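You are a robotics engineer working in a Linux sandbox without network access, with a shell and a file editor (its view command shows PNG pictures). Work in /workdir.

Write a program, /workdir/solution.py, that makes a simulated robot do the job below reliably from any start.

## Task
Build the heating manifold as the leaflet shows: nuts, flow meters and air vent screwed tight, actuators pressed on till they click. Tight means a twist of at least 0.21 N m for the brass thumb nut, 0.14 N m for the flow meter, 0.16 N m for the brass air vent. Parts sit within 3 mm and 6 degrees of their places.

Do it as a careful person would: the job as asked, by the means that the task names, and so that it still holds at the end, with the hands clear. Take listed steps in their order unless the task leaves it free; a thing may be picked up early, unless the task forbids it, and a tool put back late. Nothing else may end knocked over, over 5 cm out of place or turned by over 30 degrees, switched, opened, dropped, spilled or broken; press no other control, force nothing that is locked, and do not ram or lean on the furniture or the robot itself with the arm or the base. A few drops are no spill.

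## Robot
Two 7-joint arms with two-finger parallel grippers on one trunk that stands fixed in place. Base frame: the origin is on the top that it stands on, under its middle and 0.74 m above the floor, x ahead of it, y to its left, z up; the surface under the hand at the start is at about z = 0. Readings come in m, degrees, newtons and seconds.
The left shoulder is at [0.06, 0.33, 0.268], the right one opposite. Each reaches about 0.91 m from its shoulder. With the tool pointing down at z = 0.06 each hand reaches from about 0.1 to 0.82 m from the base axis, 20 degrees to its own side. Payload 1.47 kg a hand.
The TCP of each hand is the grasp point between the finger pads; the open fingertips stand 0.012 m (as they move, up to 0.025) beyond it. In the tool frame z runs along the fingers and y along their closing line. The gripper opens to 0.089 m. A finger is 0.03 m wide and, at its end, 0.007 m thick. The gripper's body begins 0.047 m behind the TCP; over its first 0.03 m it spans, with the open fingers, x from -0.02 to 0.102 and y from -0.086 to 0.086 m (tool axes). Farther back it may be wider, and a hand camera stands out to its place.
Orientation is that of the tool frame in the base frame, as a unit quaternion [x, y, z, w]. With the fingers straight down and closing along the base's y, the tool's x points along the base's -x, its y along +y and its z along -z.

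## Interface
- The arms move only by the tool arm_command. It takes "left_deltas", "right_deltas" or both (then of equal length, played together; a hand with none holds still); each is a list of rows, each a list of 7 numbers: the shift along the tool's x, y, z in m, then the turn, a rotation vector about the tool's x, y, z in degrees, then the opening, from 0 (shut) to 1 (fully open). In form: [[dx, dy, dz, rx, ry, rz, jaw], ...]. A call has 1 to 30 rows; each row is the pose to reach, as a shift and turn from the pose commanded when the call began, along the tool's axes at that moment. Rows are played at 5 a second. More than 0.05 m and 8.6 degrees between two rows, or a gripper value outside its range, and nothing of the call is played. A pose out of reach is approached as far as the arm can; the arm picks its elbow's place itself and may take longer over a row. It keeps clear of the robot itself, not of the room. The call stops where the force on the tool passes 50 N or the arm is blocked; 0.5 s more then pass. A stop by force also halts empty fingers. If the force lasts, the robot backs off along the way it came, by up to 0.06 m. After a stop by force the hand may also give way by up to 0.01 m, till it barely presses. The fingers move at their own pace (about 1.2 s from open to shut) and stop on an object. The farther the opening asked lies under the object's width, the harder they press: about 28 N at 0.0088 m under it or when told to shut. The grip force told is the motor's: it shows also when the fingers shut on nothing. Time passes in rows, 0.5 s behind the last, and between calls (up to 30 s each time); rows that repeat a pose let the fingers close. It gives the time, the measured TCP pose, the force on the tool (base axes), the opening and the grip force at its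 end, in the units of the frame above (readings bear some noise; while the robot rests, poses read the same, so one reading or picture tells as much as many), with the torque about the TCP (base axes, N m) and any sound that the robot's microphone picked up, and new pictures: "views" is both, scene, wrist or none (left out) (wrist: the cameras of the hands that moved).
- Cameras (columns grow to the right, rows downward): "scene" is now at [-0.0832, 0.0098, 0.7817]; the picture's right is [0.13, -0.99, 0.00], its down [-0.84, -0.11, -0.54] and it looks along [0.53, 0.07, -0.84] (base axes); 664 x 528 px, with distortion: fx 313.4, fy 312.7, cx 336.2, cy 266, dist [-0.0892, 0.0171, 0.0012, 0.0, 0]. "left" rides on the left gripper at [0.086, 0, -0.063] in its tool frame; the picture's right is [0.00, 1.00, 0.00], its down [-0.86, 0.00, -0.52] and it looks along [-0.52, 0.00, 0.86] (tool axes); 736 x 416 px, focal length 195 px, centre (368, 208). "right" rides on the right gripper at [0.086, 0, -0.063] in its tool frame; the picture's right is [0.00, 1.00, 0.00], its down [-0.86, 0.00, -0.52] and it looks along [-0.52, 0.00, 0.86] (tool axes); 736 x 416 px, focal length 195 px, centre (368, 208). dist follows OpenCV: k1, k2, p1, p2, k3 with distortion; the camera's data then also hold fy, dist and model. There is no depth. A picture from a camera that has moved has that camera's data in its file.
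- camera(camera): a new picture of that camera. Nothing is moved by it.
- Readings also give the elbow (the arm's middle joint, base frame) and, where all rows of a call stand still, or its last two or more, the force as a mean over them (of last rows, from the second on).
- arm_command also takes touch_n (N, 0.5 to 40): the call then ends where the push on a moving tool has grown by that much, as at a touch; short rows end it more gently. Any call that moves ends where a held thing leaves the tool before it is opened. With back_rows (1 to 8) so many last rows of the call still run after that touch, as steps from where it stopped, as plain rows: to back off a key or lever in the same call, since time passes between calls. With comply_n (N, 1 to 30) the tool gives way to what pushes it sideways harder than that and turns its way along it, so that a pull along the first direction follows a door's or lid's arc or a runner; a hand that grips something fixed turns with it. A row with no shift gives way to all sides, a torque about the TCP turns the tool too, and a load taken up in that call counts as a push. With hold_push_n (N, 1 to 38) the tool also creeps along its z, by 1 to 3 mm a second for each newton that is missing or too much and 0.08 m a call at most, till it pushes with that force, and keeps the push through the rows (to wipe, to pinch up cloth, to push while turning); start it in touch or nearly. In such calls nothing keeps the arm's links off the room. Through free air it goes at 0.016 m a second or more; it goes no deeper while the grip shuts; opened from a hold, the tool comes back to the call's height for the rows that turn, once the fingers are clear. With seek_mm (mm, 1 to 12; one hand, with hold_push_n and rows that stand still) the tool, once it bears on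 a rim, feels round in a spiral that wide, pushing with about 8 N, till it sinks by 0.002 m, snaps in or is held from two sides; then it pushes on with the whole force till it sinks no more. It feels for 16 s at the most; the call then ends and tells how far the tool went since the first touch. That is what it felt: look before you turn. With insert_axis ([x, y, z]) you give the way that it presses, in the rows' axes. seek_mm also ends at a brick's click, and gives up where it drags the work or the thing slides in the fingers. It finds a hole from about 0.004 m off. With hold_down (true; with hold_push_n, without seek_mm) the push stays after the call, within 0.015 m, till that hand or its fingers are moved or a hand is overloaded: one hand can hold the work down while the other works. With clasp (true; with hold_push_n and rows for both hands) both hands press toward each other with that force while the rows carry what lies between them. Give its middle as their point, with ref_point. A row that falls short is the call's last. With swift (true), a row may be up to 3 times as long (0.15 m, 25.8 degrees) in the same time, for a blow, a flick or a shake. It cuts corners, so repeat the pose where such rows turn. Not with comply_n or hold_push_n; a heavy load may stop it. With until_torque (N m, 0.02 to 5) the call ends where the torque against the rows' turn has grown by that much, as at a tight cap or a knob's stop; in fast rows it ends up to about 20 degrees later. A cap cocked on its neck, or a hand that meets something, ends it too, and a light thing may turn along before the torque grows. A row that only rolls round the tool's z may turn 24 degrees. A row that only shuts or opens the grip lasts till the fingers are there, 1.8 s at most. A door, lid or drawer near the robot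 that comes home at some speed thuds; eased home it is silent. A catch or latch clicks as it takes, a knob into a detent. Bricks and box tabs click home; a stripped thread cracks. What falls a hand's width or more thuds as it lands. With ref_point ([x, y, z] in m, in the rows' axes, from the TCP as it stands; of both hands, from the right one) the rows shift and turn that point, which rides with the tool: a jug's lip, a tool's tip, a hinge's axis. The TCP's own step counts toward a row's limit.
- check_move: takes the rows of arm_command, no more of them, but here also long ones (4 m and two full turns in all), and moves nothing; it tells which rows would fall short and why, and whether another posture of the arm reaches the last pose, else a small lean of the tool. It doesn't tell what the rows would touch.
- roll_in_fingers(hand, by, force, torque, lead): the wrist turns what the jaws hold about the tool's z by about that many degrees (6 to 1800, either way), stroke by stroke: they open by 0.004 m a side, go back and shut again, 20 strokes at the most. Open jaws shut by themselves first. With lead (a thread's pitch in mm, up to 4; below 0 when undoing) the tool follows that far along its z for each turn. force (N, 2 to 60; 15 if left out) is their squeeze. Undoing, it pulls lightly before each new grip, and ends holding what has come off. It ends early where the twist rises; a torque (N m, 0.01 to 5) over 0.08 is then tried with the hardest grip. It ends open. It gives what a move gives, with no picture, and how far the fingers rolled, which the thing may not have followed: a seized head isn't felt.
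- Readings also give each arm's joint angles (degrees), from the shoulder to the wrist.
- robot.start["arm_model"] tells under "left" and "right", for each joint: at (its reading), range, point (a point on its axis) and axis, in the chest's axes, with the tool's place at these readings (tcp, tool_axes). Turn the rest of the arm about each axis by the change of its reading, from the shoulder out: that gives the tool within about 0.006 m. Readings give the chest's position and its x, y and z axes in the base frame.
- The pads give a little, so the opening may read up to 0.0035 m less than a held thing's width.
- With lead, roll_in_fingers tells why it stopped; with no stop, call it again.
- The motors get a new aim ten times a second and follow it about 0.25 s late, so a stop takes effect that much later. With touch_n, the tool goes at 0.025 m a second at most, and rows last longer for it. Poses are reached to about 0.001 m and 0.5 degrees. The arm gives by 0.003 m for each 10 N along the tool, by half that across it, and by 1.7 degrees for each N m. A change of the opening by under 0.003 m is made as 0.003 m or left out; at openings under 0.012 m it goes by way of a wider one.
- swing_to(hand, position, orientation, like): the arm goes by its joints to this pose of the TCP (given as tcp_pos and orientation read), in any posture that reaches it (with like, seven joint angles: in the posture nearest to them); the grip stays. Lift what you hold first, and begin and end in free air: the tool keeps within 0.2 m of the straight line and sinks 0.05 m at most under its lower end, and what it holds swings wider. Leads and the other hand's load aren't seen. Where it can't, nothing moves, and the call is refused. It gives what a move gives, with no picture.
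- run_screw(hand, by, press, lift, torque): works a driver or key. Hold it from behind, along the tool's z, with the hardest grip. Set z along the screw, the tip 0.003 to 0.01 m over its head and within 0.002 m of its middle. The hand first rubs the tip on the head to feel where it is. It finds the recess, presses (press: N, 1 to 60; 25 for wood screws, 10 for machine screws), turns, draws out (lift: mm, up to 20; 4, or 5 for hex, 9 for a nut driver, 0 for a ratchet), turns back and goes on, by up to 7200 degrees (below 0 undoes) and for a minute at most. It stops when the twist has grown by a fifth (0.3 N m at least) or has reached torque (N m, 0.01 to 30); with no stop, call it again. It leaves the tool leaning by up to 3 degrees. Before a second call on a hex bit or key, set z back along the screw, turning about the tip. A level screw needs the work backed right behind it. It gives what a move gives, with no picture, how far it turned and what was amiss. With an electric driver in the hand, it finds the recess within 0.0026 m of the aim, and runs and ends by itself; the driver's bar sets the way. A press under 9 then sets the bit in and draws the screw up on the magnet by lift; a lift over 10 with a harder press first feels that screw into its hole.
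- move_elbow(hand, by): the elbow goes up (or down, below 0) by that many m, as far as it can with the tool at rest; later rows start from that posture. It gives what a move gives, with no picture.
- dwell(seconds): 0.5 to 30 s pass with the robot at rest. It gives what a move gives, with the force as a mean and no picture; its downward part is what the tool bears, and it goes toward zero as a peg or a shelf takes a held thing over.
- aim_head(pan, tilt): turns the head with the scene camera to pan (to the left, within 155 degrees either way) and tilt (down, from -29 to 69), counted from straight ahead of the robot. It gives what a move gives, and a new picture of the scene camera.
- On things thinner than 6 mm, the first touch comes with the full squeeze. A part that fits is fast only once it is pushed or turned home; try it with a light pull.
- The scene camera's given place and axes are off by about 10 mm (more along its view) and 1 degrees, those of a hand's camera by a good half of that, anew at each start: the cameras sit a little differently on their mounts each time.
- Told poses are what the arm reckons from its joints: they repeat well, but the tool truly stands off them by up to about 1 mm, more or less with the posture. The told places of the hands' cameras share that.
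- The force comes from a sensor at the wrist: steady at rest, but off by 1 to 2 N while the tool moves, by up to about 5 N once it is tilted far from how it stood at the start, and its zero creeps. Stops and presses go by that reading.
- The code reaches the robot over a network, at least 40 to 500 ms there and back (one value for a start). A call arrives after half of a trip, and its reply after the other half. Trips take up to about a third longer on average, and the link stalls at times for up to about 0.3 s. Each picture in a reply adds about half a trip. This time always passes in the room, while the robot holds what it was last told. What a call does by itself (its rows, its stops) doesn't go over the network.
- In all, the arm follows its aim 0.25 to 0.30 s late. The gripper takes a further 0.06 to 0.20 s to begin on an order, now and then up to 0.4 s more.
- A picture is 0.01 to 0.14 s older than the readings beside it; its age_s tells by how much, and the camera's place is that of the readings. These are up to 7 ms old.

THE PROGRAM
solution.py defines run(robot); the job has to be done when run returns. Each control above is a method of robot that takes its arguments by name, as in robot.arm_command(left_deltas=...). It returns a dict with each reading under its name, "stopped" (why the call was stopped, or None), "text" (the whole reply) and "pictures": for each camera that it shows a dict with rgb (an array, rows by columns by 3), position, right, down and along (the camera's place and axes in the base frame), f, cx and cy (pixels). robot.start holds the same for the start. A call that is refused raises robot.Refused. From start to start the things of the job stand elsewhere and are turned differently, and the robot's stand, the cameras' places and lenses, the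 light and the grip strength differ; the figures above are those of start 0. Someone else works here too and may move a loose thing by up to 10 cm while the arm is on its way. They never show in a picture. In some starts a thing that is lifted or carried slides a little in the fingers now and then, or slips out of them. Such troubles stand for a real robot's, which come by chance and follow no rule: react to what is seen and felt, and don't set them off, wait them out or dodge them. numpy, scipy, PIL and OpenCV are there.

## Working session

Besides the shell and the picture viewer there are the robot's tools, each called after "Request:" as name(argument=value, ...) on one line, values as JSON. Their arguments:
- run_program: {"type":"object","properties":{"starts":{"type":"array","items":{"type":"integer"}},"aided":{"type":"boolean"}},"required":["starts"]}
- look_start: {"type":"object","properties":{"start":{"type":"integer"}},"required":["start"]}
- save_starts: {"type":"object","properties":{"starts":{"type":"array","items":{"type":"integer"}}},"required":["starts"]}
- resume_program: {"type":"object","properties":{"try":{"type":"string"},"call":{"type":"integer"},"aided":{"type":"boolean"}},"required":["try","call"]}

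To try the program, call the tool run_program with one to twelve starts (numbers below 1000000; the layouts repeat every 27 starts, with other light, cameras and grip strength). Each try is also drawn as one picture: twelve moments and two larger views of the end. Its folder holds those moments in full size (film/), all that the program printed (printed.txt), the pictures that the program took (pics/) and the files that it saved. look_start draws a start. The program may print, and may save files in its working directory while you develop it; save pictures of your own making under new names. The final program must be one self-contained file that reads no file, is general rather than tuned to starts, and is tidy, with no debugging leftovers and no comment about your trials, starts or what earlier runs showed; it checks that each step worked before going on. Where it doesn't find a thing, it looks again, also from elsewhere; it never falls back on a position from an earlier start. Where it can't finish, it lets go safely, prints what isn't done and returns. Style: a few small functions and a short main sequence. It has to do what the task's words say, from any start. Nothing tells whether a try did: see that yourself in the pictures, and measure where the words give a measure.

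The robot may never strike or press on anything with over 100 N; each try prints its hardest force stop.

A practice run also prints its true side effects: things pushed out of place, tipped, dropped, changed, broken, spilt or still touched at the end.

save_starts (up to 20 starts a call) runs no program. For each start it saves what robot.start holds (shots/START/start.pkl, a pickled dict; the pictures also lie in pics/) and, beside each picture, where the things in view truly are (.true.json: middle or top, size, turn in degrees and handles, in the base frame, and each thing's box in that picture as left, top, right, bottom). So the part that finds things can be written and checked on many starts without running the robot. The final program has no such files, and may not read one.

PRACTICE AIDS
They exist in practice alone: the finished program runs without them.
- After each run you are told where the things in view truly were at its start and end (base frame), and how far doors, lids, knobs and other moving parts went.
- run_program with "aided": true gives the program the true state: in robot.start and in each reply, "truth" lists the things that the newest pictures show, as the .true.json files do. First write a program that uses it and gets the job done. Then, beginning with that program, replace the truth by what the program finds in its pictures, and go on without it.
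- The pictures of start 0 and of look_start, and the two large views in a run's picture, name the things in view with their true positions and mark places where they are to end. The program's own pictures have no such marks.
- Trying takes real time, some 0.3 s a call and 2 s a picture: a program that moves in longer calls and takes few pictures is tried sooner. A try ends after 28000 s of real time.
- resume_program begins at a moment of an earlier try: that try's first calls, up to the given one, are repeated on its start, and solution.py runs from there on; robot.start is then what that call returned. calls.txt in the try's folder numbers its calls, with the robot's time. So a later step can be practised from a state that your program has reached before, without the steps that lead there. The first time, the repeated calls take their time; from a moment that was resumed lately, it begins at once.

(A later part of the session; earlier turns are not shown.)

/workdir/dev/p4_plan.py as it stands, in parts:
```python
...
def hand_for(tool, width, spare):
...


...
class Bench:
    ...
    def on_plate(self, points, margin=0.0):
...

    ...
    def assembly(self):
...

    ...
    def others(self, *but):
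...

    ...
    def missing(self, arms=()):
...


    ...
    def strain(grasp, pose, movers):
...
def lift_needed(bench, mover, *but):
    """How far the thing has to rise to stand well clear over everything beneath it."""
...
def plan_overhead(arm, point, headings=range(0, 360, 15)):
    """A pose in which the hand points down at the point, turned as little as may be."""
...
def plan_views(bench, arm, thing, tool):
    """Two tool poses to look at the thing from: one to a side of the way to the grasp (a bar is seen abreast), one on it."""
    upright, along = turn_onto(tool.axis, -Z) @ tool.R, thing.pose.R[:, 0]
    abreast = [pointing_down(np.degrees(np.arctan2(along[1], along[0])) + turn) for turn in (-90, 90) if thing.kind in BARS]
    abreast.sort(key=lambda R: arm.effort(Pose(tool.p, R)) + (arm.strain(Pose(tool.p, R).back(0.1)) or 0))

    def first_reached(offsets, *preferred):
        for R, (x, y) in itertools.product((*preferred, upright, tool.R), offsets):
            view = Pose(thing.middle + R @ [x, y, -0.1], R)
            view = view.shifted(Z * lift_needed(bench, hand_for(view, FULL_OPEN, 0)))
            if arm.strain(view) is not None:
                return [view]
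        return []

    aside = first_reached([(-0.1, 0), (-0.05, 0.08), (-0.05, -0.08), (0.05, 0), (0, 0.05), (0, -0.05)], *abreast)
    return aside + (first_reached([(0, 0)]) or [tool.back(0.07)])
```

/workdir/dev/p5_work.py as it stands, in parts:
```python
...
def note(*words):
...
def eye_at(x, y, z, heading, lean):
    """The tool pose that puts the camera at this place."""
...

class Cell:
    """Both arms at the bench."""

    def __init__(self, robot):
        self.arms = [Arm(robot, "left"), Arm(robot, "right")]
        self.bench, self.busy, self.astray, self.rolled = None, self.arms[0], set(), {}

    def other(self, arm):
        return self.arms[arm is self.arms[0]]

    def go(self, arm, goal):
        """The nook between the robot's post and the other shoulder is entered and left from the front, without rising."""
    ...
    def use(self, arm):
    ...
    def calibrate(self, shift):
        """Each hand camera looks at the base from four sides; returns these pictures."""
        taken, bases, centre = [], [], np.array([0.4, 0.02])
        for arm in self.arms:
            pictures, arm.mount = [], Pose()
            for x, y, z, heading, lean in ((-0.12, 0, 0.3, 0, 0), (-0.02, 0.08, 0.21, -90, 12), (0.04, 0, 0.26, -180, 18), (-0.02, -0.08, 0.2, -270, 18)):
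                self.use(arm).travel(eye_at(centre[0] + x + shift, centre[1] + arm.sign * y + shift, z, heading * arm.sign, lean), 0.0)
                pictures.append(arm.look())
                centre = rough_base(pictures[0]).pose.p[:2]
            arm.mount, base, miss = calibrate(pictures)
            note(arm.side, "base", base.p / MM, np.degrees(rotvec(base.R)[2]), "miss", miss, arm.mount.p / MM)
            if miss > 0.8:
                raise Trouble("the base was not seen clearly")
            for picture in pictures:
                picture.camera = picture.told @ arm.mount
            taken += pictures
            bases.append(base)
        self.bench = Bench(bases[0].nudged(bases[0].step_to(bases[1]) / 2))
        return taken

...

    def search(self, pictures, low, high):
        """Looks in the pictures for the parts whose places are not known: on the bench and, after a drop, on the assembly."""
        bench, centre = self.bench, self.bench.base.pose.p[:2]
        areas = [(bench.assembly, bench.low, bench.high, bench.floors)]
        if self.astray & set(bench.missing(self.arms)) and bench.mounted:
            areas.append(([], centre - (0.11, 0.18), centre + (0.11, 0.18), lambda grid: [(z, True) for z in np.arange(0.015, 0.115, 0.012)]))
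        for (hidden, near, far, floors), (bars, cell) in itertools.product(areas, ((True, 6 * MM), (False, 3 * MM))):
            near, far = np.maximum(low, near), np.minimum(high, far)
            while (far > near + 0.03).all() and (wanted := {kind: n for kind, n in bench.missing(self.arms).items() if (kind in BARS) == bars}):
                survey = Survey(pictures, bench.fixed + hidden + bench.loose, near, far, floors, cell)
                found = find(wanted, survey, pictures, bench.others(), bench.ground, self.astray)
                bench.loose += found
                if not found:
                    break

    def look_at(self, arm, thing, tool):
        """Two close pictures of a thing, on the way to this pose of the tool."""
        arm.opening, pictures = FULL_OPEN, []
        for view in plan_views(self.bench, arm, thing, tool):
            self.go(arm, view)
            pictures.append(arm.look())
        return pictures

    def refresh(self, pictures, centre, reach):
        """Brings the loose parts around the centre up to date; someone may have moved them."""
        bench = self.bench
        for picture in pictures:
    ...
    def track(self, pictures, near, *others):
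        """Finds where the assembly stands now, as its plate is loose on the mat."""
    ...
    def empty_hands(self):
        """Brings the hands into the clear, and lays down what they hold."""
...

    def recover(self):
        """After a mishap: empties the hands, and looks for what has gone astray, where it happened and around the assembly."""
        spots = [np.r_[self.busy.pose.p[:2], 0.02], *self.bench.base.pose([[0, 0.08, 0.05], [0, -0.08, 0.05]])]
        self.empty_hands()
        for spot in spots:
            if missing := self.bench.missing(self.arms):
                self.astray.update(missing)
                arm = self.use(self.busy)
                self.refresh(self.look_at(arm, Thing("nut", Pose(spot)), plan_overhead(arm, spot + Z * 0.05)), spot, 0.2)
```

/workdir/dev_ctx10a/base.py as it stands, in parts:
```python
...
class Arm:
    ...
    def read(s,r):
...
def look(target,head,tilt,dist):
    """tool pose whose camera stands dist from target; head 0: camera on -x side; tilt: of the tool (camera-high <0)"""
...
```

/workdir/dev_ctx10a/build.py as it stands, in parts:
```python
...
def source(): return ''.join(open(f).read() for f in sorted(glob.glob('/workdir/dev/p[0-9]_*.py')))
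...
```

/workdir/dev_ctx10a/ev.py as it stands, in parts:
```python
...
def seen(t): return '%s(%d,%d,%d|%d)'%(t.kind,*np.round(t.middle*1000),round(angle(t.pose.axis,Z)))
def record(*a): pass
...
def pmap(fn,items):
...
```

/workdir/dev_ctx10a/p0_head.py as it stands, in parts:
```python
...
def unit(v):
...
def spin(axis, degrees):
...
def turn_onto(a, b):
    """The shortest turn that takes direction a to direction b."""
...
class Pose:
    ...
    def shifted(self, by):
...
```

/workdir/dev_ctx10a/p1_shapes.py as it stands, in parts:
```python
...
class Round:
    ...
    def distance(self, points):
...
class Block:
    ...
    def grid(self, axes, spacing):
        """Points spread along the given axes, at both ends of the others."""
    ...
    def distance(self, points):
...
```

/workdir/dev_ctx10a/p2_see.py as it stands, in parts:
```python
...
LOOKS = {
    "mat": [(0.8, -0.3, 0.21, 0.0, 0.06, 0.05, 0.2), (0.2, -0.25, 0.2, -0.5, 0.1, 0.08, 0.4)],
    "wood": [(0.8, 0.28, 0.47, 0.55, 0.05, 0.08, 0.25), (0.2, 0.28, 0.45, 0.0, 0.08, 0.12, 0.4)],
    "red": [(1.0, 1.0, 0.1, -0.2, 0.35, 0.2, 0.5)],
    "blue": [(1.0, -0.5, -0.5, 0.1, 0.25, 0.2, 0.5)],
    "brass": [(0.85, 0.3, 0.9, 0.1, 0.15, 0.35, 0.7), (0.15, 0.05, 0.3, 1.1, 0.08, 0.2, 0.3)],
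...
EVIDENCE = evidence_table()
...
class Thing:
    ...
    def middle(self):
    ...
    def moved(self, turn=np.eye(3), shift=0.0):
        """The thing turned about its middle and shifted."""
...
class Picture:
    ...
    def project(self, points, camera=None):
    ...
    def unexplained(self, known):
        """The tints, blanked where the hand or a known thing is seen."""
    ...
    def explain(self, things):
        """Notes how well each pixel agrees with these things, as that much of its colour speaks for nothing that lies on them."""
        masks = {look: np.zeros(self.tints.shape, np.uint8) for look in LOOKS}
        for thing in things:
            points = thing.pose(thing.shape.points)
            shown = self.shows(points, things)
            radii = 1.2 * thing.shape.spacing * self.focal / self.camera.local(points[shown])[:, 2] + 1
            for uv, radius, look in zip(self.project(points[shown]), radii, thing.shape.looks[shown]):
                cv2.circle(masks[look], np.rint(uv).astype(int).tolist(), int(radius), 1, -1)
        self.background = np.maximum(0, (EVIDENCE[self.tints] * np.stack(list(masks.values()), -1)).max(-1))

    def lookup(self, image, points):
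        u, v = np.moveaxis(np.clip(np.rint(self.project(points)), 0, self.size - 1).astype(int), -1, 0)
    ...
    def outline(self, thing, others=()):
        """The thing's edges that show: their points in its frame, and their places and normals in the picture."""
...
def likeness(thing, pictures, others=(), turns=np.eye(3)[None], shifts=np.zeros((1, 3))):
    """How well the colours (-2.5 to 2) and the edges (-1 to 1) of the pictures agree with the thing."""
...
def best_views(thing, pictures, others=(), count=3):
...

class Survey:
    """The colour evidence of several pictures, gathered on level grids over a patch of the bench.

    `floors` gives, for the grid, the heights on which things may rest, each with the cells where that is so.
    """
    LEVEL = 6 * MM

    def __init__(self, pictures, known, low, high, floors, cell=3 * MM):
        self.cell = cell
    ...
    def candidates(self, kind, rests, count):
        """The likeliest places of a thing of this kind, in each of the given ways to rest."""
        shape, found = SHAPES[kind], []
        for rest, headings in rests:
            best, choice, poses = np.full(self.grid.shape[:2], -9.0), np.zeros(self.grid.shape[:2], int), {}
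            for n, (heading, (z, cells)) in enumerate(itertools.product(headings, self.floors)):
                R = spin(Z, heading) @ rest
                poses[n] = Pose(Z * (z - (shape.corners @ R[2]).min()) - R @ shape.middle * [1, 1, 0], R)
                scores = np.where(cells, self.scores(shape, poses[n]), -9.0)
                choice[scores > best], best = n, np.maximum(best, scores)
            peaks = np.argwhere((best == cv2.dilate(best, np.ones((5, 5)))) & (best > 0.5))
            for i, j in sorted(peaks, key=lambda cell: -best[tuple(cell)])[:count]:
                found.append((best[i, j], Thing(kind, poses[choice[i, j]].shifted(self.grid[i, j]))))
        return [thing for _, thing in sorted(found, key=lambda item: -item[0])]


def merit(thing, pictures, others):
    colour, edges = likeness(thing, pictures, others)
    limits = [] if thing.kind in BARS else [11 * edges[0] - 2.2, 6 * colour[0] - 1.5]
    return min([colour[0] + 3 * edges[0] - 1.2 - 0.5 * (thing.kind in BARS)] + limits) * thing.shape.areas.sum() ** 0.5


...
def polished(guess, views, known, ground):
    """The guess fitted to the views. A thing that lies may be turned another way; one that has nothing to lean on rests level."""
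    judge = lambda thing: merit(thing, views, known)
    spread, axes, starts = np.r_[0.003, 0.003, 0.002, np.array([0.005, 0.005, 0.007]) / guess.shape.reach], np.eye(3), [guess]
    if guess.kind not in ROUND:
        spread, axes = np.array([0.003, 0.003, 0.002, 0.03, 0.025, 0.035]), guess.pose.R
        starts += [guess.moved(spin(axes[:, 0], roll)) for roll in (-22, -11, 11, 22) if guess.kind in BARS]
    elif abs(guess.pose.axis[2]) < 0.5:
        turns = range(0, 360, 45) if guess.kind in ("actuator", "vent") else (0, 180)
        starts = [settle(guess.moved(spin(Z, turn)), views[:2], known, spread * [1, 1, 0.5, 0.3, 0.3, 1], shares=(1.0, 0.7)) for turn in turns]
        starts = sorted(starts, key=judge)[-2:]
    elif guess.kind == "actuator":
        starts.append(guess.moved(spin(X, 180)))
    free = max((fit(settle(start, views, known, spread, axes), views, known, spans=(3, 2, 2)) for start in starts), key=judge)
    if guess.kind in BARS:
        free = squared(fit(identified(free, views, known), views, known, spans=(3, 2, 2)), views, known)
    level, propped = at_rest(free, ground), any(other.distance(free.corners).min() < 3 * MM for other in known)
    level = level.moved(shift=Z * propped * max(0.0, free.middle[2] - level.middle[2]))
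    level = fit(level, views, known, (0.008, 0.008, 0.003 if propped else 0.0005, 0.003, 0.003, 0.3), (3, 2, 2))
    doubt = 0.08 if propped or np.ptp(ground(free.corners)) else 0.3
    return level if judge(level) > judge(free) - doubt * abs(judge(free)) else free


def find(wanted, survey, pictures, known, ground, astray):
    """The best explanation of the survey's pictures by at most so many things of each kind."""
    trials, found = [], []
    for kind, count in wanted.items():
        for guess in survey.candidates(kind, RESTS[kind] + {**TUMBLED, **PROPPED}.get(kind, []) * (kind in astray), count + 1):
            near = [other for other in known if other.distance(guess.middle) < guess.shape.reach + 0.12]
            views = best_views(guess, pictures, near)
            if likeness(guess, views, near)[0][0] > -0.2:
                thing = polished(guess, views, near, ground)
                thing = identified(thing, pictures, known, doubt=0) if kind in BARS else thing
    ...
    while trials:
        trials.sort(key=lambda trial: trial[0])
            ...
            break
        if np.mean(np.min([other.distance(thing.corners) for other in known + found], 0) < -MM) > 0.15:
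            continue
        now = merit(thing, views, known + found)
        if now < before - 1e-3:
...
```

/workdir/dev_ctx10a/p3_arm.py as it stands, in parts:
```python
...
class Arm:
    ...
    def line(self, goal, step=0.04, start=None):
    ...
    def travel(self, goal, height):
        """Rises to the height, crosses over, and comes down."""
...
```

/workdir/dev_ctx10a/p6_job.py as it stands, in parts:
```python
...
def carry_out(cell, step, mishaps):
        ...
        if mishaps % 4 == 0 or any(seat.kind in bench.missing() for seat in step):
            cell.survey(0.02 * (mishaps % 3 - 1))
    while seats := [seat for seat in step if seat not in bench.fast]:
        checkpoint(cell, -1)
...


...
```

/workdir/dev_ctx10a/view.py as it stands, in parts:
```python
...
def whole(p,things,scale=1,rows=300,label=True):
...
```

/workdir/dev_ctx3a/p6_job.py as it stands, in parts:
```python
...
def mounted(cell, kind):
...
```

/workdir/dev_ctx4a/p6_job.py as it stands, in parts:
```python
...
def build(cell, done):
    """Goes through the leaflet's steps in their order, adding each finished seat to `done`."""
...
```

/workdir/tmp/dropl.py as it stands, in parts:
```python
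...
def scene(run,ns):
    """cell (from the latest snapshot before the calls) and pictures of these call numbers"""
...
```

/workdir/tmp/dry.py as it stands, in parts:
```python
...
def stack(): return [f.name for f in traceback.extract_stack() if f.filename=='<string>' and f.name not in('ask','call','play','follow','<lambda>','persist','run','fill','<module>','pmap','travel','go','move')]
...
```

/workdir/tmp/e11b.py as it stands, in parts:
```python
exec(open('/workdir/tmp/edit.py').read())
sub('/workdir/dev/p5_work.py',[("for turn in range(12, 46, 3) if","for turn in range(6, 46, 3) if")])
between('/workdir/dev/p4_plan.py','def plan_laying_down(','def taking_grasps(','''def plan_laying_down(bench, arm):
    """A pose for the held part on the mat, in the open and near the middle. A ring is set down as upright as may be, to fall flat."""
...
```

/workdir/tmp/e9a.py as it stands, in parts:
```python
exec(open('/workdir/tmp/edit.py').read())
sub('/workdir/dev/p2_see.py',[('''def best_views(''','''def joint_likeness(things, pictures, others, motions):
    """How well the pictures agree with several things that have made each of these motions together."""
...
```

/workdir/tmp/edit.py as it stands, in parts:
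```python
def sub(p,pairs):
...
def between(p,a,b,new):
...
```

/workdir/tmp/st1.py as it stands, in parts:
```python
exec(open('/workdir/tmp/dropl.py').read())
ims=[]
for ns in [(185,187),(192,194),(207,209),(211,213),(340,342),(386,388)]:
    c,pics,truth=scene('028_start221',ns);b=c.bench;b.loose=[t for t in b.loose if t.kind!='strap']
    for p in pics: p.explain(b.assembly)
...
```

```bash
cd /workdir; export OMP_NUM_THREADS=1 OPENBLAS_NUM_THREADS=1; python3 - <<'E'
exec(open('/workdir/tmp/edit.py').read())
sub('/workdir/dev/p2_see.py',[('''        """Notes how well each pixel agrees with these things, as that much of its colour speaks for nothing that lies on them."""
        masks = {look: np.zeros(self.tints.shape, np.uint8) for look in LOOKS}
        for thing in things:
''','''        """Discounts the colours and edges that these things account for, as they speak for nothing that lies on them."""
        masks, edges = {look: np.zeros(self.tints.shape, np.uint8) for look in LOOKS}, np.zeros(self.field.shape, np.float32)
        for thing in things:
            for uv, (nx, ny) in zip(*self.outline(thing, things)[1:]):
                ends = np.rint(uv + np.outer((-4, 4), (-ny, nx))).astype(int).tolist()
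                cv2.line(edges, *ends, (nx * nx - ny * ny, 2 * nx * ny), 4)
'''),('''np.stack(list(masks.values()), -1)).max(-1))
''','''np.stack(list(masks.values()), -1)).max(-1))
        self.field = (self.field - edges * np.maximum((self.field * edges).sum(-1, keepdims=True), 0)).astype(np.int8)
''')])
E
python3 tmp/st1.py; cat > tmp/st2.py <<'E'
exec(open('/workdir/tmp/dropl.py').read())
src=build.source()
exec(src[src.index('class Survey'):src.index('def merit')].replace('best > 0.5','best > 0.1').replace('return [thing for _, thing in sorted(found, key=lambda item: -item[0])]','return sorted(found, key=lambda item: -item[0])'))
def one(ns):
    c,pics,truth=scene('028_start221',ns);b=c.bench;b.loose=[t for t in b.loose if t.kind!='strap' or t.middle[2]<.02]
    for p in pics: p.explain(b.assembly)
    us=list({tuple(u['centre']):u for u in truth if u['kind']=='strap' and u['centre'][2]>.04}.values())
    ce=b.base.pose.p[:2];t0=time.time()
    s=Survey(pics,b.fixed+b.loose,ce-(.11,.18),ce+(.11,.18),lambda grid: [(z, True) for z in np.arange(0.015, 0.115, 0.012)])
    out=[str(ns)+str([(u['centre'],u['yaw']+90) for u in us])]
    for sc,t in s.candidates('strap',RESTS['strap']+TUMBLED['strap'],5):
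        out.append('   %.2f %s yaw %.0f %s'%(sc,seen(t),np.degrees(np.arctan2(t.pose.R[1,0],t.pose.R[0,0])),np.ravel(likeness(t,pics,b.others())).round(2)))
    return '\n'.join(out)+' %.1fs'%(time.time()-t0)
for o in pmap(one,[(185,187),(192,194),(207,209),(211,213),(340,342),(386,388)]): print(o)
E
python3 tmp/st2.py
```

```text
(185, 187) [0.382, 0.086, 0.089] 133 [0.077, 0.102] strap(382,86,88|135) [0.98 0.63] 0.156 pitch 0
(192, 194) [0.382, 0.086, 0.089] 133 [0.077, 0.102] strap(384,86,90|138) [0.98 0.55] 0.134 pitch 2
(207, 209) [0.383, 0.09, 0.088] 155 [0.057, 0.119] strap(384,89,89|157) [0.37 0.35] 0.021 pitch -23
(211, 213) [0.383, 0.09, 0.088] 155 [0.057, 0.119] strap(384,91,88|165) [0.27 0.44] 0.013 pitch -6
(340, 342) [0.383, 0.09, 0.088] 157 [0.058, 0.118] strap(384,91,89|160) [0.41 0.58] 0.09 pitch -20
(386, 388) [0.405, 0.156, 0.061] 35 [0.017, 0.105] strap(403,159,60|35) [-0.    0.29] -0.142 pitch -35
(386, 388) [0.409, -0.037, 0.085] 180 [0.077, 0.092] strap(408,-36,86|178) [0.16 0.54] -0.053 pitch 1
(185, 187)[([0.382, 0.086, 0.089], 27.0)]
   2.53 strap(362,74,61|90) yaw -144 [1.15 0.01]
   2.49 strap(386,83,85|90) yaw -150 [0.72 0.08]
   2.43 strap(374,86,73|90) yaw -144 [0.63 0.06]
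   2.38 strap(377,71,73|90) yaw -150 [0.81 0.06]
   2.33 strap(305,35,49|90) yaw 42 [0.88 0.02]
   2.30 strap(368,74,58|0) yaw 36 [1.07 0.04]
   1.94 strap(443,119,70|0) yaw 36 [0.47 0.04]
   1.87 strap(395,116,107|0) yaw 42 [0.2  0.03]
   1.83 strap(401,92,46|0) yaw 36 [0.91 0.03]
   1.82 strap(380,116,22|0) yaw 144 [ 0.98 -0.01] 2.2s
(192, 194)[([0.382, 0.086, 0.089], 27.0)]
   2.41 strap(362,80,25|90) yaw -144 [1.29 0.04]
   2.38 strap(374,86,61|90) yaw -144 [1.12 0.1 ]
   2.34 strap(383,77,73|90) yaw -150 [0.87 0.09]
   2.29 strap(392,92,97|90) yaw -144 [0.66 0.1 ]
   2.27 strap(392,80,85|90) yaw -150 [0.58 0.17]
   2.04 strap(440,119,34|0) yaw 42 [1.12 0.03]
   2.01 strap(425,110,70|0) yaw 36 [0.57 0.1 ]
   1.99 strap(386,125,22|0) yaw 138 [ 0.91 -0.05]
   1.97 strap(380,83,70|0) yaw 36 [0.6  0.11]
   1.91 strap(392,-4,70|0) yaw 54 [0.43 0.02] 2.2s
(207, 209)[([0.383, 0.09, 0.088], 53.0)]
   2.12 strap(407,98,61|90) yaw -138 [0.62 0.16]
   1.99 strap(422,119,25|90) yaw 48 [0.88 0.12]
   1.99 strap(395,95,109|90) yaw 42 [0.35 0.02]
   1.98 strap(386,86,121|90) yaw 42 [0.33 0.05]
   1.87 strap(392,5,61|90) yaw 132 [0.45 0.  ]
   1.82 strap(392,77,22|0) yaw 42 [0.56 0.08]
   1.81 strap(395,86,46|0) yaw 36 [0.47 0.06]
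   1.76 strap(386,32,34|0) yaw 132 [0.42 0.02]
   1.75 strap(380,71,22|0) yaw 36 [0.33 0.06]
   1.74 strap(410,101,70|0) yaw 42 [ 0.23 -0.03] 2.2s
(211, 213)[([0.383, 0.09, 0.088], 53.0)]
   2.18 strap(380,14,25|90) yaw 132 [ 0.43 -0.01]
   2.12 strap(401,92,25|90) yaw -126 [0.47 0.05]
   2.08 strap(374,26,25|90) yaw 126 [ 0.28 -0.01]
   2.08 strap(401,8,25|90) yaw -48 [0.78 0.  ]
   2.03 strap(380,59,22|0) yaw 42 [ 0.28 -0.01]
   2.02 strap(386,71,61|90) yaw -126 [0.42 0.07]
   1.99 strap(383,71,46|0) yaw 42 [0.41 0.02]
   1.93 strap(389,17,34|0) yaw 144 [ 0.33 -0.01]
   1.92 strap(386,8,22|0) yaw 144 [0.47 0.03]
   1.80 strap(413,104,70|0) yaw 42 [ 0.18 -0.02] 2.2s
(340, 342)[([0.409, 0.139, 0.08], 0.0), ([0.383, 0.09, 0.088], 53.0)]
   2.07 strap(404,87,37|90) yaw -144 [0.7  0.15]
   2.04 strap(386,75,85|90) yaw -138 [0.57 0.11]
   1.96 strap(431,126,85|90) yaw 48 [0.4 0.1]
   1.95 strap(374,24,25|90) yaw 138 [0.58 0.01]
   1.88 strap(386,69,34|0) yaw 36 [0.54 0.11]
   1.87 strap(386,81,95|0) yaw 36 [0.34 0.09]
   1.86 strap(383,21,34|0) yaw 138 [0.7  0.01]
   1.85 strap(395,18,37|90) yaw -42 [0.77 0.03]
   1.83 strap(410,93,46|0) yaw 36 [0.52 0.1 ]
   1.77 strap(434,108,22|0) yaw 42 [0.62 0.17] 1.9s
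(386, 388)[([0.405, 0.156, 0.061], 45.0), ([0.409, -0.037, 0.085], 0.0)]
   1.97 strap(442,-24,25|90) yaw -36 [0.8  0.02]
   1.95 strap(391,66,37|90) yaw -138 [0.7  0.04]
   1.85 strap(385,72,34|0) yaw 48 [0.87 0.03]
   1.84 strap(415,-12,49|90) yaw 144 [0.78 0.01]
   1.83 strap(388,78,25|90) yaw -138 [0.95 0.03]
   1.83 strap(424,-18,61|90) yaw 144 [ 0.57 -0.02]
   1.82 strap(391,90,22|0) yaw 54 [0.84 0.02]
   1.74 strap(391,-18,46|0) yaw 42 [0.7  0.02]
   1.74 strap(406,3,46|0) yaw 42 [ 0.58 -0.  ]
   1.73 strap(445,-30,22|0) yaw 144 [ 0.63 -0.01] 1.9s
```

```bash
cd /workdir; export OMP_NUM_THREADS=1 OPENBLAS_NUM_THREADS=1; cat > tmp/st3.py <<'E'
exec(open('/workdir/tmp/dropl.py').read())
def stray_straps(pictures, low, high, count):
    """Poses of a strap, lying any way over this patch, whose long sides fall on edges in the pictures."""
    sides = np.array([[x, y, 0] for y in (-10, 10) for x in range(-60, 61, 15)]) * MM
    axes = lambda rows: Rotation.from_euler("ZY", rows[:, 3:], degrees=True).as_matrix()

    def scores(rows, fields):
        points, total = sides @ axes(rows).transpose(0, 2, 1) + rows[:, None, :3], 0
        for picture, field in zip(pictures, fields):
            uv = picture.project(points)
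            dx, dy = unit(uv[:, 8] - uv[:, 0]).T
            seen = np.einsum("ijk,ik->ij", picture.lookup(field, points), np.c_[dy * dy - dx * dx, -2 * dx * dy])
            total = total + np.sqrt(np.maximum(seen.reshape(-1, 2, 9).mean(2), 0)).sum(1)
        return total

    dice = np.random.default_rng(0)
    blurred = lambda sigma: [np.pad(cv2.GaussianBlur(picture.field.astype(np.float32), (0, 0), sigma)[1:-1, 1:-1], ((1, 1), (1, 1), (0, 0))) for picture in pictures]
    rows = dice.uniform((*low, 0.02, 0, -40), (*high, 0.115, 180, 40), (150000, 5))
    fields = blurred(2.5)
    rows = rows[np.argsort(np.concatenate([scores(part, fields) for part in np.split(rows, 10)]))[-300:]]
    for share in np.geomspace(1, 0.25, 8):
        fields = blurred(2.5 * share + 0.3)
        steps = dice.normal(size=(len(rows), 40, 5)) * share * (0.012, 0.002, 0.005, 2, 6)
        steps[:, 0] = 0
        steps[..., :3] = steps[..., :3] @ axes(rows).transpose(0, 2, 1)
        trials = rows[:, None] + steps
        values = scores(trials.reshape(-1, 5), fields).reshape(len(rows), -1)
        rows = trials[np.arange(len(rows)), values.argmax(1)]
    found = []
    for k in np.argsort(-values.max(1)):
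        thing = Thing("strap", Pose(rows[k, :3], axes(rows)[k]) @ Pose(Z * -0.010))
        if len(found) < count and all(np.mean(other.distance(thing.corners) < 6 * MM) < 0.6 for _,other in found):
            found.append((values[k].max(),thing))
    return found
def one(ns):
    c,pics,truth=scene('028_start221',ns);b=c.bench;b.loose=[t for t in b.loose if t.kind!='strap' or t.middle[2]<.02]
    for p in pics: p.explain(b.assembly)
    us=list({tuple(u['centre']):u for u in truth if u['kind']=='strap' and u['centre'][2]>.04}.values())
    ce=b.base.pose.p[:2];t0=time.time()
    out=[str(ns)+str([(u['centre'],u['yaw']+90) for u in us])]
    for sc,t in stray_straps(pics,ce-(.11,.18),ce+(.11,.18),5):
        out.append('   %.2f %s yaw %.0f %s'%(sc,seen(t),np.degrees(np.arctan2(t.pose.R[1,0],t.pose.R[0,0])),np.ravel(likeness(t,pics,b.others())).round(2)))
    return '\n'.join(out)+' %.1fs'%(time.time()-t0)
if __name__=='__main__':
  for o in pmap(one,[(185,187),(192,194),(207,209),(211,213),(340,342),(386,388)]): print(o)
E
python3 tmp/st3.py
```

```text
(185, 187)[([0.382, 0.086, 0.089], 27.0)]
   31.64 strap(247,192,15|8) yaw 31 [-0.35  0.46]
   26.97 strap(264,185,34|24) yaw 19 [-0.17  0.32]
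   26.71 strap(311,193,63|33) yaw 9 [-1.15  0.33]
   26.05 strap(253,-125,37|44) yaw 6 [-1.81  0.17]
   25.78 strap(370,79,74|2) yaw 27 [0.72 0.33] 1.7s
(192, 194)[([0.382, 0.086, 0.089], 27.0)]
   34.75 strap(255,187,25|16) yaw 25 [-0.33  0.39]
   33.16 strap(260,197,19|13) yaw 28 [-0.54  0.36]
   33.00 strap(271,189,37|15) yaw 27 [-0.59  0.34]
   31.56 strap(267,179,42|18) yaw 23 [-0.57  0.32]
   30.80 strap(271,190,35|19) yaw 51 [-0.51  0.3 ] 1.6s
(207, 209)[([0.383, 0.09, 0.088], 53.0)]
   30.15 strap(533,-65,16|27) yaw 116 [-0.08  0.24]
   29.79 strap(534,-83,16|22) yaw 110 [0.13 0.23]
   29.45 strap(526,-65,35|31) yaw 111 [1.22 0.26]
   29.19 strap(538,-49,11|27) yaw 118 [0.01 0.2 ]
   29.06 strap(527,-61,25|52) yaw 41 [0.56 0.23] 1.6s
(211, 213)[([0.383, 0.09, 0.088], 53.0)]
   29.00 strap(535,49,14|49) yaw 129 [0.89 0.14]
   28.76 strap(534,-75,14|20) yaw 110 [0.02 0.22]
   28.27 strap(524,-70,30|43) yaw -0 [0.87 0.45]
   27.73 strap(511,-50,42|43) yaw 178 [0.58 0.45]
   27.63 strap(518,85,51|43) yaw 117 [1.36 0.22] 1.6s
(340, 342)[([0.409, 0.139, 0.08], 0.0), ([0.383, 0.09, 0.088], 53.0)]
   29.40 strap(379,86,86|31) yaw 48 [0.17 0.43]
   29.09 strap(380,87,81|4) yaw 48 [0.12 0.41]
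   28.76 strap(386,93,86|17) yaw 48 [0.33 0.43]
   28.76 strap(388,95,91|3) yaw 48 [0.25 0.42]
   28.62 strap(381,89,75|30) yaw 49 [0.39 0.43] 1.7s
(386, 388)[([0.405, 0.156, 0.061], 45.0), ([0.409, -0.037, 0.085], 0.0)]
   30.57 strap(323,278,32|15) yaw 100 [-2.04  0.37]
   28.35 strap(401,-36,75|13) yaw -180 [0.05 0.44]
   28.18 strap(330,250,53|23) yaw 101 [-2.13  0.26]
   27.72 strap(327,291,37|3) yaw 91 [-2.11  0.29]
   27.55 strap(422,-36,79|7) yaw 0 [-0.01  0.44] 1.7s
```

```bash
cd /workdir; export OMP_NUM_THREADS=1 OPENBLAS_NUM_THREADS=1; cat > tmp/st3.py <<'E'
exec(open('/workdir/tmp/dropl.py').read())
def stray_straps(views, low, high, count):
    """Poses of a strap, lying any way over this patch, whose long sides fall on edges in the pictures with steel between them."""
    lines = np.array([[[x, y, 0] for x in range(-60, 61, 15)] for y in (-10, 10, 0)]) * MM
    axes = lambda rows: Rotation.from_euler("ZY", rows[:, 3:], degrees=True).as_matrix()

    def scores(rows, blur):
        points, total = np.einsum("nij,abj->nabi", axes(rows), lines, optimize=True) + rows[:, None, None, :3], 0
        for picture, tints in views:
            field = cv2.GaussianBlur(picture.field.astype(np.float32) * (tints >= 0)[..., None] / 127, (0, 0), blur) * blur
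            dx, dy = unit(picture.project(points[:, 2, -1]) - picture.project(points[:, 2, 0])).T
            edges = np.einsum("nabk,nk->na", picture.lookup(field, points[:, :2]), np.c_[dy * dy - dx * dx, -2 * dx * dy]) / 9
            steel = EVIDENCE[picture.lookup(tints, points[:, 2]), list(LOOKS).index("steel")]
            total = total + np.sqrt(np.maximum(edges, 0)).sum(1) + 0.6 * np.minimum(steel, 0.5).mean(1)
        return total

    dice = np.random.default_rng(0)
    rows = dice.uniform((*low, 0.02, 0, -40), (*high, 0.115, 180, 40), (200000, 5))
    rows = rows[np.argsort(np.concatenate([scores(part, 2.5) for part in np.split(rows, 10)]))[-400:]]
    for share in np.geomspace(1, 0.25, 8):
        steps = dice.normal(size=(len(rows), 40, 5)) * share * (0.012, 0.002, 0.005, 2, 6)
        steps[:, 0] = 0
        steps[..., :3] = steps[..., :3] @ axes(rows).transpose(0, 2, 1)
        trials = rows[:, None] + steps
        values = scores(trials.reshape(-1, 5), 2.5 * share + 0.3).reshape(len(rows), -1)
        rows = trials[np.arange(len(rows)), values.argmax(1)]
    found = []
    for k in np.argsort(-values.max(1)):
        thing = Thing("strap", Pose(rows[k, :3], axes(rows)[k]) @ Pose(Z * -0.010))
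        if len(found) < count and all(np.mean(other.distance(thing.corners) < 10 * MM) < 0.5 for _,other in found):
            found.append((values[k].max(),thing))
    return found
def one(ns):
    c,pics,truth=scene('028_start221',ns);b=c.bench;b.loose=[t for t in b.loose if t.kind!='strap' or t.middle[2]<.02]
    for p in pics: p.explain(b.assembly)
    us=list({tuple(u['centre']):u for u in truth if u['kind']=='strap' and u['centre'][2]>.04}.values())
    ce=b.base.pose.p[:2];t0=time.time()
    out=[str(ns)+str([(u['centre'],u['yaw']+90) for u in us])]
    for sc,t in stray_straps([(p,p.unexplained(b.fixed+b.loose)) for p in pics],ce-(.08,.15),ce+(.08,.15),5):
        out.append('   %.2f %s yaw %.0f %s'%(sc,seen(t),np.degrees(np.arctan2(t.pose.R[1,0],t.pose.R[0,0])),np.ravel(likeness(t,pics,b.others())).round(2)))
    return '\n'.join(out)+' %.1fs'%(time.time()-t0)
if __name__=='__main__':
  for o in pmap(one,[(185,187),(192,194),(207,209),(211,213),(340,342),(386,388)]): print(o)
E
python3 tmp/st3.py
```

```text
(185, 187)[([0.382, 0.086, 0.089], 27.0)]
   2.94 strap(395,-46,14|43) yaw 84 [0.  0.1]
   2.83 strap(372,-76,-14|43) yaw 86 [ 0.   -0.01]
   2.72 strap(400,140,14|52) yaw 178 [0.   0.24]
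   2.68 strap(370,79,74|1) yaw 27 [0.71 0.34]
   2.28 strap(384,94,104|26) yaw 33 [0.4  0.24] 2.7s
(192, 194)[([0.382, 0.086, 0.089], 27.0)]
   3.20 strap(363,82,10|4) yaw 27 [1.11 0.49]
   3.14 strap(332,62,45|67) yaw 18 [1.15 0.01]
   3.11 strap(364,82,17|23) yaw 28 [1.39 0.36]
   3.09 strap(368,83,25|12) yaw 25 [1.08 0.39]
   3.07 strap(374,88,-6|18) yaw 26 [0.75 0.26] 2.4s
(207, 209)[([0.383, 0.09, 0.088], 53.0)]
   3.03 strap(386,95,74|57) yaw 47 [0.15 0.33]
   2.84 strap(386,93,84|29) yaw 48 [0.28 0.37]
   2.63 strap(396,105,75|1) yaw 47 [-0.04  0.32]
   2.63 strap(408,86,64|51) yaw 42 [0.34 0.27]
   2.59 strap(383,90,64|34) yaw 48 [0.01 0.31] 2.4s
(211, 213)[([0.383, 0.09, 0.088], 53.0)]
   2.34 strap(407,118,75|25) yaw 46 [0.03 0.3 ]
   2.30 strap(408,123,18|63) yaw 42 [-0.05  0.22]
   2.14 strap(410,118,53|67) yaw 48 [-0.1   0.15]
   2.05 strap(429,105,46|51) yaw 36 [0.25 0.07]
   2.01 strap(402,114,60|42) yaw 48 [0.14 0.24] 2.5s
(340, 342)[([0.409, 0.139, 0.08], 0.0), ([0.383, 0.09, 0.088], 53.0)]
   3.07 strap(379,85,81|22) yaw 48 [0.28 0.45]
   2.95 strap(380,86,86|4) yaw 48 [0.11 0.35]
   2.94 strap(388,95,82|48) yaw 49 [0.34 0.37]
   2.91 strap(379,84,61|35) yaw 46 [0.34 0.35]
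   2.89 strap(370,74,96|51) yaw 48 [-0.04  0.18] 2.4s
(386, 388)[([0.405, 0.156, 0.061], 45.0), ([0.409, -0.037, 0.085], 0.0)]
   3.00 strap(399,-36,75|11) yaw 0 [0.02 0.44]
   2.90 strap(397,-37,59|39) yaw 3 [0.   0.37]
   2.84 strap(403,-36,76|17) yaw -179 [0.11 0.3 ]
   2.77 strap(406,-36,77|43) yaw 180 [0.21 0.33]
   2.74 strap(416,-37,91|41) yaw -2 [-0.01  0.3 ] 2.5s
```

```bash
cd /workdir; export OMP_NUM_THREADS=1 OPENBLAS_NUM_THREADS=1; cat > tmp/e11c.py <<'E'
exec(open('/workdir/tmp/edit.py').read())
p='/workdir/dev/p2_see.py'
sub(p,[('''def merit(thing, pictures, others):
    colour, edges = likeness(thing, pictures, others)
''','''class AssemblySurvey(Survey):
    """A survey for parts that have fallen on the assembly. A strap, being steel on steel, is looked for by its long edges."""
    LINES = np.array([[[x, y, 0] for x in range(-60, 61, 15)] for y in (-10, 10, 0)]) * MM

    def __init__(self, pictures, known, low, high, cell):
        super().__init__(pictures, known, low, high, lambda grid: [(z, True) for z in np.arange(0.015, 0.115, 0.012)], cell)

    @staticmethod
    def axes(beams):
        return Rotation.from_euler("ZY", beams[:, 3:], degrees=True).as_matrix()

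    def beam_scores(self, beams, blur):
        """For each beam (place, heading, slope): how well its sides fall on edges, with steel between them."""
        points, total = np.einsum("nij,abj->nabi", self.axes(beams), self.LINES, optimize=True) + beams[:, None, None, :3], 0
        for picture, tints in self.views:
            field = cv2.GaussianBlur(picture.field * (tints >= 0)[..., None] * np.float32(blur / 127), (0, 0), blur)
            dx, dy = unit(picture.project(points[:, 2, -1]) - picture.project(points[:, 2, 0])).T
            edges = np.einsum("nabk,nk->na", picture.lookup(field, points[:, :2]), np.c_[dy * dy - dx * dx, -2 * dx * dy]) / 9
            steel = EVIDENCE[picture.lookup(tints, points[:, 2]), list(LOOKS).index("steel")]
            total = total + np.sqrt(np.maximum(edges, 0)).sum(1) + 0.6 * np.minimum(steel, 0.5).mean(1)
        return total

    def candidates(self, kind, rests, count):
        if kind != "strap":
            return super().candidates(kind, rests, count)
        dice, low, high = np.random.default_rng(0), (*self.grid[0, 0, :2], 0.03, 0, -40), (*self.grid[-1, -1, :2], 0.115, 180, 40)
        beams = dice.uniform(low, high, (200000, 5))
        beams = beams[np.argsort(np.concatenate([self.beam_scores(part, 2.5) for part in np.split(beams, 10)]))[-400:]]
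        for share in np.geomspace(1, 0.25, 8):
            steps = dice.normal(size=(len(beams), 40, 5)) * share * (0.012, 0.002, 0.005, 2, 6) * (np.arange(40) > 0)[:, None]
            steps[..., :3] = steps[..., :3] @ self.axes(beams).transpose(0, 2, 1)
            trials = beams[:, None] + steps
            scores = self.beam_scores(trials.reshape(-1, 5), 2.5 * share + 0.3).reshape(len(beams), -1)
            beams = trials[np.arange(len(beams)), scores.argmax(1)]
        beams, found = beams[np.argsort(-scores.max(1))], []
        for beam, R in zip(beams, self.axes(beams)):
            strap = Thing(kind, Pose(beam[:3], R) @ Pose(Z * -0.010))
            if len(found) < count + 3 and all(np.mean(other.distance(strap.corners) < 0.01) < 0.5 for other in found):
                found.append(strap)
        return found


def stranded(thing):
    """Whether this is a strap that lies up on other steel, where its colour says little."""
    return thing.kind == "strap" and thing.middle[2] > 0.035


def merit(thing, pictures, others):
    colour, edges = likeness(thing, pictures, others)
    colour = colour + 0.3 * stranded(thing)
'''),
('''        starts += [guess.moved(spin(axes[:, 0], roll)) for roll in (-22, -11, 11, 22) if guess.kind in BARS]
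''','''        rolls = (-22, -11, 11, 22) if guess.kind in BARS else (-60, -30, 30, 60, 90) if stranded(guess) else ()
        starts += [guess.moved(spin(axes[:, 0], roll)) for roll in rolls]
        spread = spread * ((2, 1, 1.5, 5, 1.5, 1) if stranded(guess) else 1)
'''),
('''def find(wanted, survey, pictures, known, ground, astray):
    """The best explanation of the survey's pictures by at most so many things of each kind."""
    trials, found = [], []
    for kind, count in wanted.items():
''','''def find(wanted, surveys, pictures, known, ground, astray):
    """The best explanation of the surveys' pictures by at most so many things of each kind."""
    trials, found = [], []
    for (kind, count), survey in itertools.product(wanted.items(), surveys):
'''),
("            views = best_views(guess, pictures, near)\n","            views = best_views(guess, pictures, near, 5 if stranded(guess) else 3)\n"),
("likeness(guess, views, near)[0][0] > -0.2:","likeness(guess, views, near)[0][0] > -0.2 - 0.3 * stranded(guess):"),
])
sub('/workdir/dev/p4_plan.py',[("for turn in (-90, 90) if thing.kind in BARS]","for turn in (-90, 90) if beam]"),
('''    upright, along = turn_onto(tool.axis, -Z) @ tool.R, thing.pose.R[:, 0]
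''','''    upright, along = turn_onto(tool.axis, -Z) @ tool.R, thing.pose.R[:, 0]
    beam = thing.kind in BARS or stranded(thing) and not thing.mounted
'''),("(a bar is seen abreast)","(a beam is seen abreast)")])
p='/workdir/dev/p5_work.py'
between(p,'    def search(','    def look_at(','''    def search(self, pictures, low, high):
        """Looks in the pictures for the parts whose places are not known: on the bench and, after a drop, on the assembly."""
        bench, centre = self.bench, self.bench.base.pose.p[:2]
        low, high = np.maximum(low, bench.low), np.minimum(high, bench.high)
        near, far = np.maximum(low, centre - (0.11, 0.18)), np.minimum(high, centre + (0.11, 0.18))
        for bars, cell in ((True, 6 * MM), (False, 3 * MM)):
            while (high > low + 0.03).all() and (wanted := {kind: n for kind, n in bench.missing(self.arms).items() if (kind in BARS) == bars}):
                surveys = [Survey(pictures, bench.others(), low, high, bench.floors, cell)]
                if self.astray & set(wanted) and (far > near + 0.03).all():
                    surveys.append(AssemblySurvey(pictures, bench.fixed + bench.loose, near, far, cell))
                found = find(wanted, surveys, pictures, bench.others(), bench.ground, self.astray)
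                bench.loose += found
                if not found:
                    break

    def look_around(self, arm):
        """Pictures of the assembly from four sides."""
        arm.opening, pictures = FULL_OPEN, []
        for view in views_around(arm, self.bench.base.pose.p):
            view = view.shifted(Z * max(0.02, lift_needed(self.bench, hand_for(view, FULL_OPEN, 0))))
            if arm.strain(view) is not None:
                self.go(arm, view)
                pictures.append(arm.look())
        return pictures

''')
between(p,'    def recover(',None,'''    def recover(self):
        """After a mishap: empties the hands, and looks for what has gone astray, where it happened and around the assembly."""
        bench, spot = self.bench, np.r_[self.busy.pose.p[:2], 0.02]
        self.empty_hands()
        if missing := bench.missing(self.arms):
            self.astray.update(missing)
            arm = self.use(self.busy)
            pictures = self.look_at(arm, Thing("nut", Pose(spot)), plan_overhead(arm, spot + Z * 0.05))
            if not bench.on_plate(spot, 0.05):
                self.refresh(pictures, spot, 0.2)
            if bench.missing(self.arms):
                around = self.look_around(arm)
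                self.track(around, bench.base.middle)
                record("around", bench.base, arm)
                self.refresh(pictures + around, spot, 1.0)
                note("around", *(seen(thing) for thing in bench.loose if thing.kind in missing), bench.missing(self.arms))
''')
sub(p,[('''class Cell:
''','''def views_around(arm, centre):
    """Tool poses from which the base, standing at the centre, is seen from four sides."""
    sides = (-0.12, 0, 0.3, 0, 0), (-0.02, 0.08, 0.21, -90, 12), (0.04, 0, 0.26, -180, 18), (-0.02, -0.08, 0.2, -270, 18)
    return [eye_at(centre[0] + x, centre[1] + arm.sign * y, z, heading * arm.sign, lean) for x, y, z, heading, lean in sides]


class Cell:
'''),('''            for x, y, z, heading, lean in ((-0.12, 0, 0.3, 0, 0), (-0.02, 0.08, 0.21, -90, 12), (0.04, 0, 0.26, -180, 18), (-0.02, -0.08, 0.2, -270, 18)):
                self.use(arm).travel(eye_at(centre[0] + x + shift, centre[1] + arm.sign * y + shift, z, heading * arm.sign, lean), 0.0)
''','''            for side in range(4):
                self.use(arm).travel(views_around(arm, centre + shift)[side], 0.0)
''')])
sub('/workdir/dev/p6_job.py',[('''            cell.survey(0.02 * (mishaps % 3 - 1))
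''','''            cell.survey(0.02 * (mishaps % 3 - 1))
''')])
E
python3 tmp/e11c.py; cat > tmp/st4.py <<'E'
exec(open('/workdir/tmp/dropl.py').read())
def one(ns):
    c,pics,truth=scene('028_start221',ns);b=c.bench;b.loose=[t for t in b.loose if t.kind!='strap' or t.middle[2]<.02 and ns[0]<220]
    for p in pics: p.explain(b.assembly)
    for a in c.arms: a.held=None
    if ns[0]>380: b.mounted={s:t for s,t in b.mounted.items() if s.kind!='strap'}
    us=list({tuple(u['centre']):u for u in truth if u['kind']=='strap' and u['centre'][2]>.04}.values())
    ce=b.base.pose.p[:2];t0=time.time();n=len(b.loose);c.astray={'strap'}
    out=[str(ns)+str(b.missing())+str([(u['centre'],u['yaw']+90,u['tilt']) for u in us])]
    c.search(pics,ce-.3,ce+.3)
    for t in b.loose[n:]:
        out.append('   %s yaw %.0f %s'%(seen(t),np.degrees(np.arctan2(t.pose.R[1,0],t.pose.R[0,0])),np.ravel(likeness(t,pics,b.others(t))).round(2)))
    return '\n'.join(out)+' %.1fs'%(time.time()-t0)
for o in pmap(one,[(185,187),(185,187,192,194),(207,209),(207,209,211,213),(340,342),(386,388),(386,388,402,404)]): print(o)
E
python3 tmp/st4.py
```

```text
(185, 187){'strap': 1}[([0.382, 0.086, 0.089], 27.0, 133)]
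   strap(379,81,82|45) yaw 27 [0.87 0.45] 8.5s
(185, 187, 192, 194){'strap': 1}[([0.382, 0.086, 0.089], 27.0, 133)]
   strap(384,83,84|44) yaw 27 [0.89 0.5 ] 14.5s
(207, 209){'strap': 1}[([0.383, 0.09, 0.088], 53.0, 155)]
   strap(379,83,80|89) yaw 46 [0.35 0.43] 9.9s
(207, 209, 211, 213){'strap': 1}[([0.383, 0.09, 0.088], 53.0, 155)]
   strap(388,94,83|25) yaw 47 [0.28 0.47] 18.3s
(340, 342){'strap': 1}[([0.409, 0.139, 0.08], 0.0, 2), ([0.383, 0.09, 0.088], 53.0, 157)]
   strap(585,-187,24|86) yaw 141 [1.05 0.41] 9.5s
(386, 388){'strap': 2}[([0.405, 0.156, 0.061], 45.0, 35), ([0.409, -0.037, 0.085], 0.0, 180)]
   strap(409,-36,82|0) yaw 0 [-0.01  0.51]
   strap(408,-36,81|0) yaw 0 [0.   0.52] 10.5smultiprocessing.pool.RemoteTraceback: 
"""
Traceback (most recent call last):
  File "/workdir/tmp/st4.py", line 3, in one
    c,pics,truth=scene('028_start221',ns);b=c.bench;b.loose=[t for t in b.loose if t.kind!='strap' or t.middle[2]<.02 and ns[0]<220]
                 ~~~~~^^^^^^^^^^^^^^^^^^^
  File "<string>", line 14, in scene
  File "/workdir/dev/rec.py", line 27, in picture
    (cam,p),=reply['pictures'].items()
    ^^^^^^^^
ValueError: not enough values to unpack (expected 1, got 0)
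"""

The above exception was the direct cause of the following exception:

Traceback (most recent call last):
  File "/workdir/tmp/st4.py", line 14, in <module>
    for o in pmap(one,[(185,187),(185,187,192,194),(207,209),(207,209,211,213),(340,342),(386,388),(386,388,402,404)]): print(o)
             ~~~~^^^^^^^^^^^^^^^^^^^^^^^^^^^^^^^^^^^^^^^^^^^^^^^^^^^^^^^^^^^^^^^^^^^^^^^^^^^^^^^^^^^^^^^^^^^^^^^^^^^^^
  File "<string>", line 41, in pmap
ValueError: not enough values to unpack (expected 1, got 0)
```

```bash
cd /workdir; export OMP_NUM_THREADS=1 OPENBLAS_NUM_THREADS=1; python3 - <<'E'
exec(open('/workdir/tmp/edit.py').read())
sub('/workdir/dev/p2_see.py',[('''        if np.mean(np.min([other.distance(thing.corners) for other in known + found], 0) < -MM) > 0.15:
            continue
''','''        twice = any(other.kind == thing.kind and other.distance(thing.middle) < 0 for other in known + found)
        if twice or np.mean(np.min([other.distance(thing.corners) for other in known + found], 0) < -MM) > 0.15:
            continue
''')])
E
cat > tmp/st5.py <<'E'
exec(open('/workdir/tmp/dropl.py').read())
c,pics,truth=scene('028_start221',(340,342));b=c.bench;b.loose=[t for t in b.loose if t.kind!='strap']
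for p in pics: p.explain(b.assembly)
for a in c.arms: a.held=None
ce=b.base.pose.p[:2];c.astray={'strap'};n=len(b.loose)
om=merit
op=polished
def polished(g,v,k,gr):
    t=op(g,v,k,gr);print(seen(g),'->',seen(t),np.ravel(likeness(t,v,k)).round(2),merit(t,v,k));return t
c.search(pics,ce-.3,ce+.3)
cv2.imwrite('/workdir/tmp/a.png',np.vstack([view.whole(p,b.loose[n:]+[b.fixed[2]],1.5,330) for p in pics]))
E
python3 tmp/st5.py
```

```text
strap(580,-186,19|90) -> strap(585,-187,24|86) [1.21 0.51] 0.14395006118605147
strap(616,-216,19|90) -> strap(618,-217,18|89) [0.08 0.65] -0.09608790781011338
strap(379,85,82|27) -> strap(383,89,83|22) [0.41 0.56] 0.11247697909766877
strap(380,86,83|3) -> strap(383,91,83|15) [0.37 0.55] 0.10427788325381543
strap(387,94,79|54) -> strap(384,86,77|87) [0.49 0.38] 0.07013673248036682
strap(365,69,83|57) -> strap(358,57,76|89) [0.52 0.33] 0.05714481761200845
strap(373,76,63|56) -> strap(374,76,60|56) [0.6  0.51] 0.11426406499617471
```

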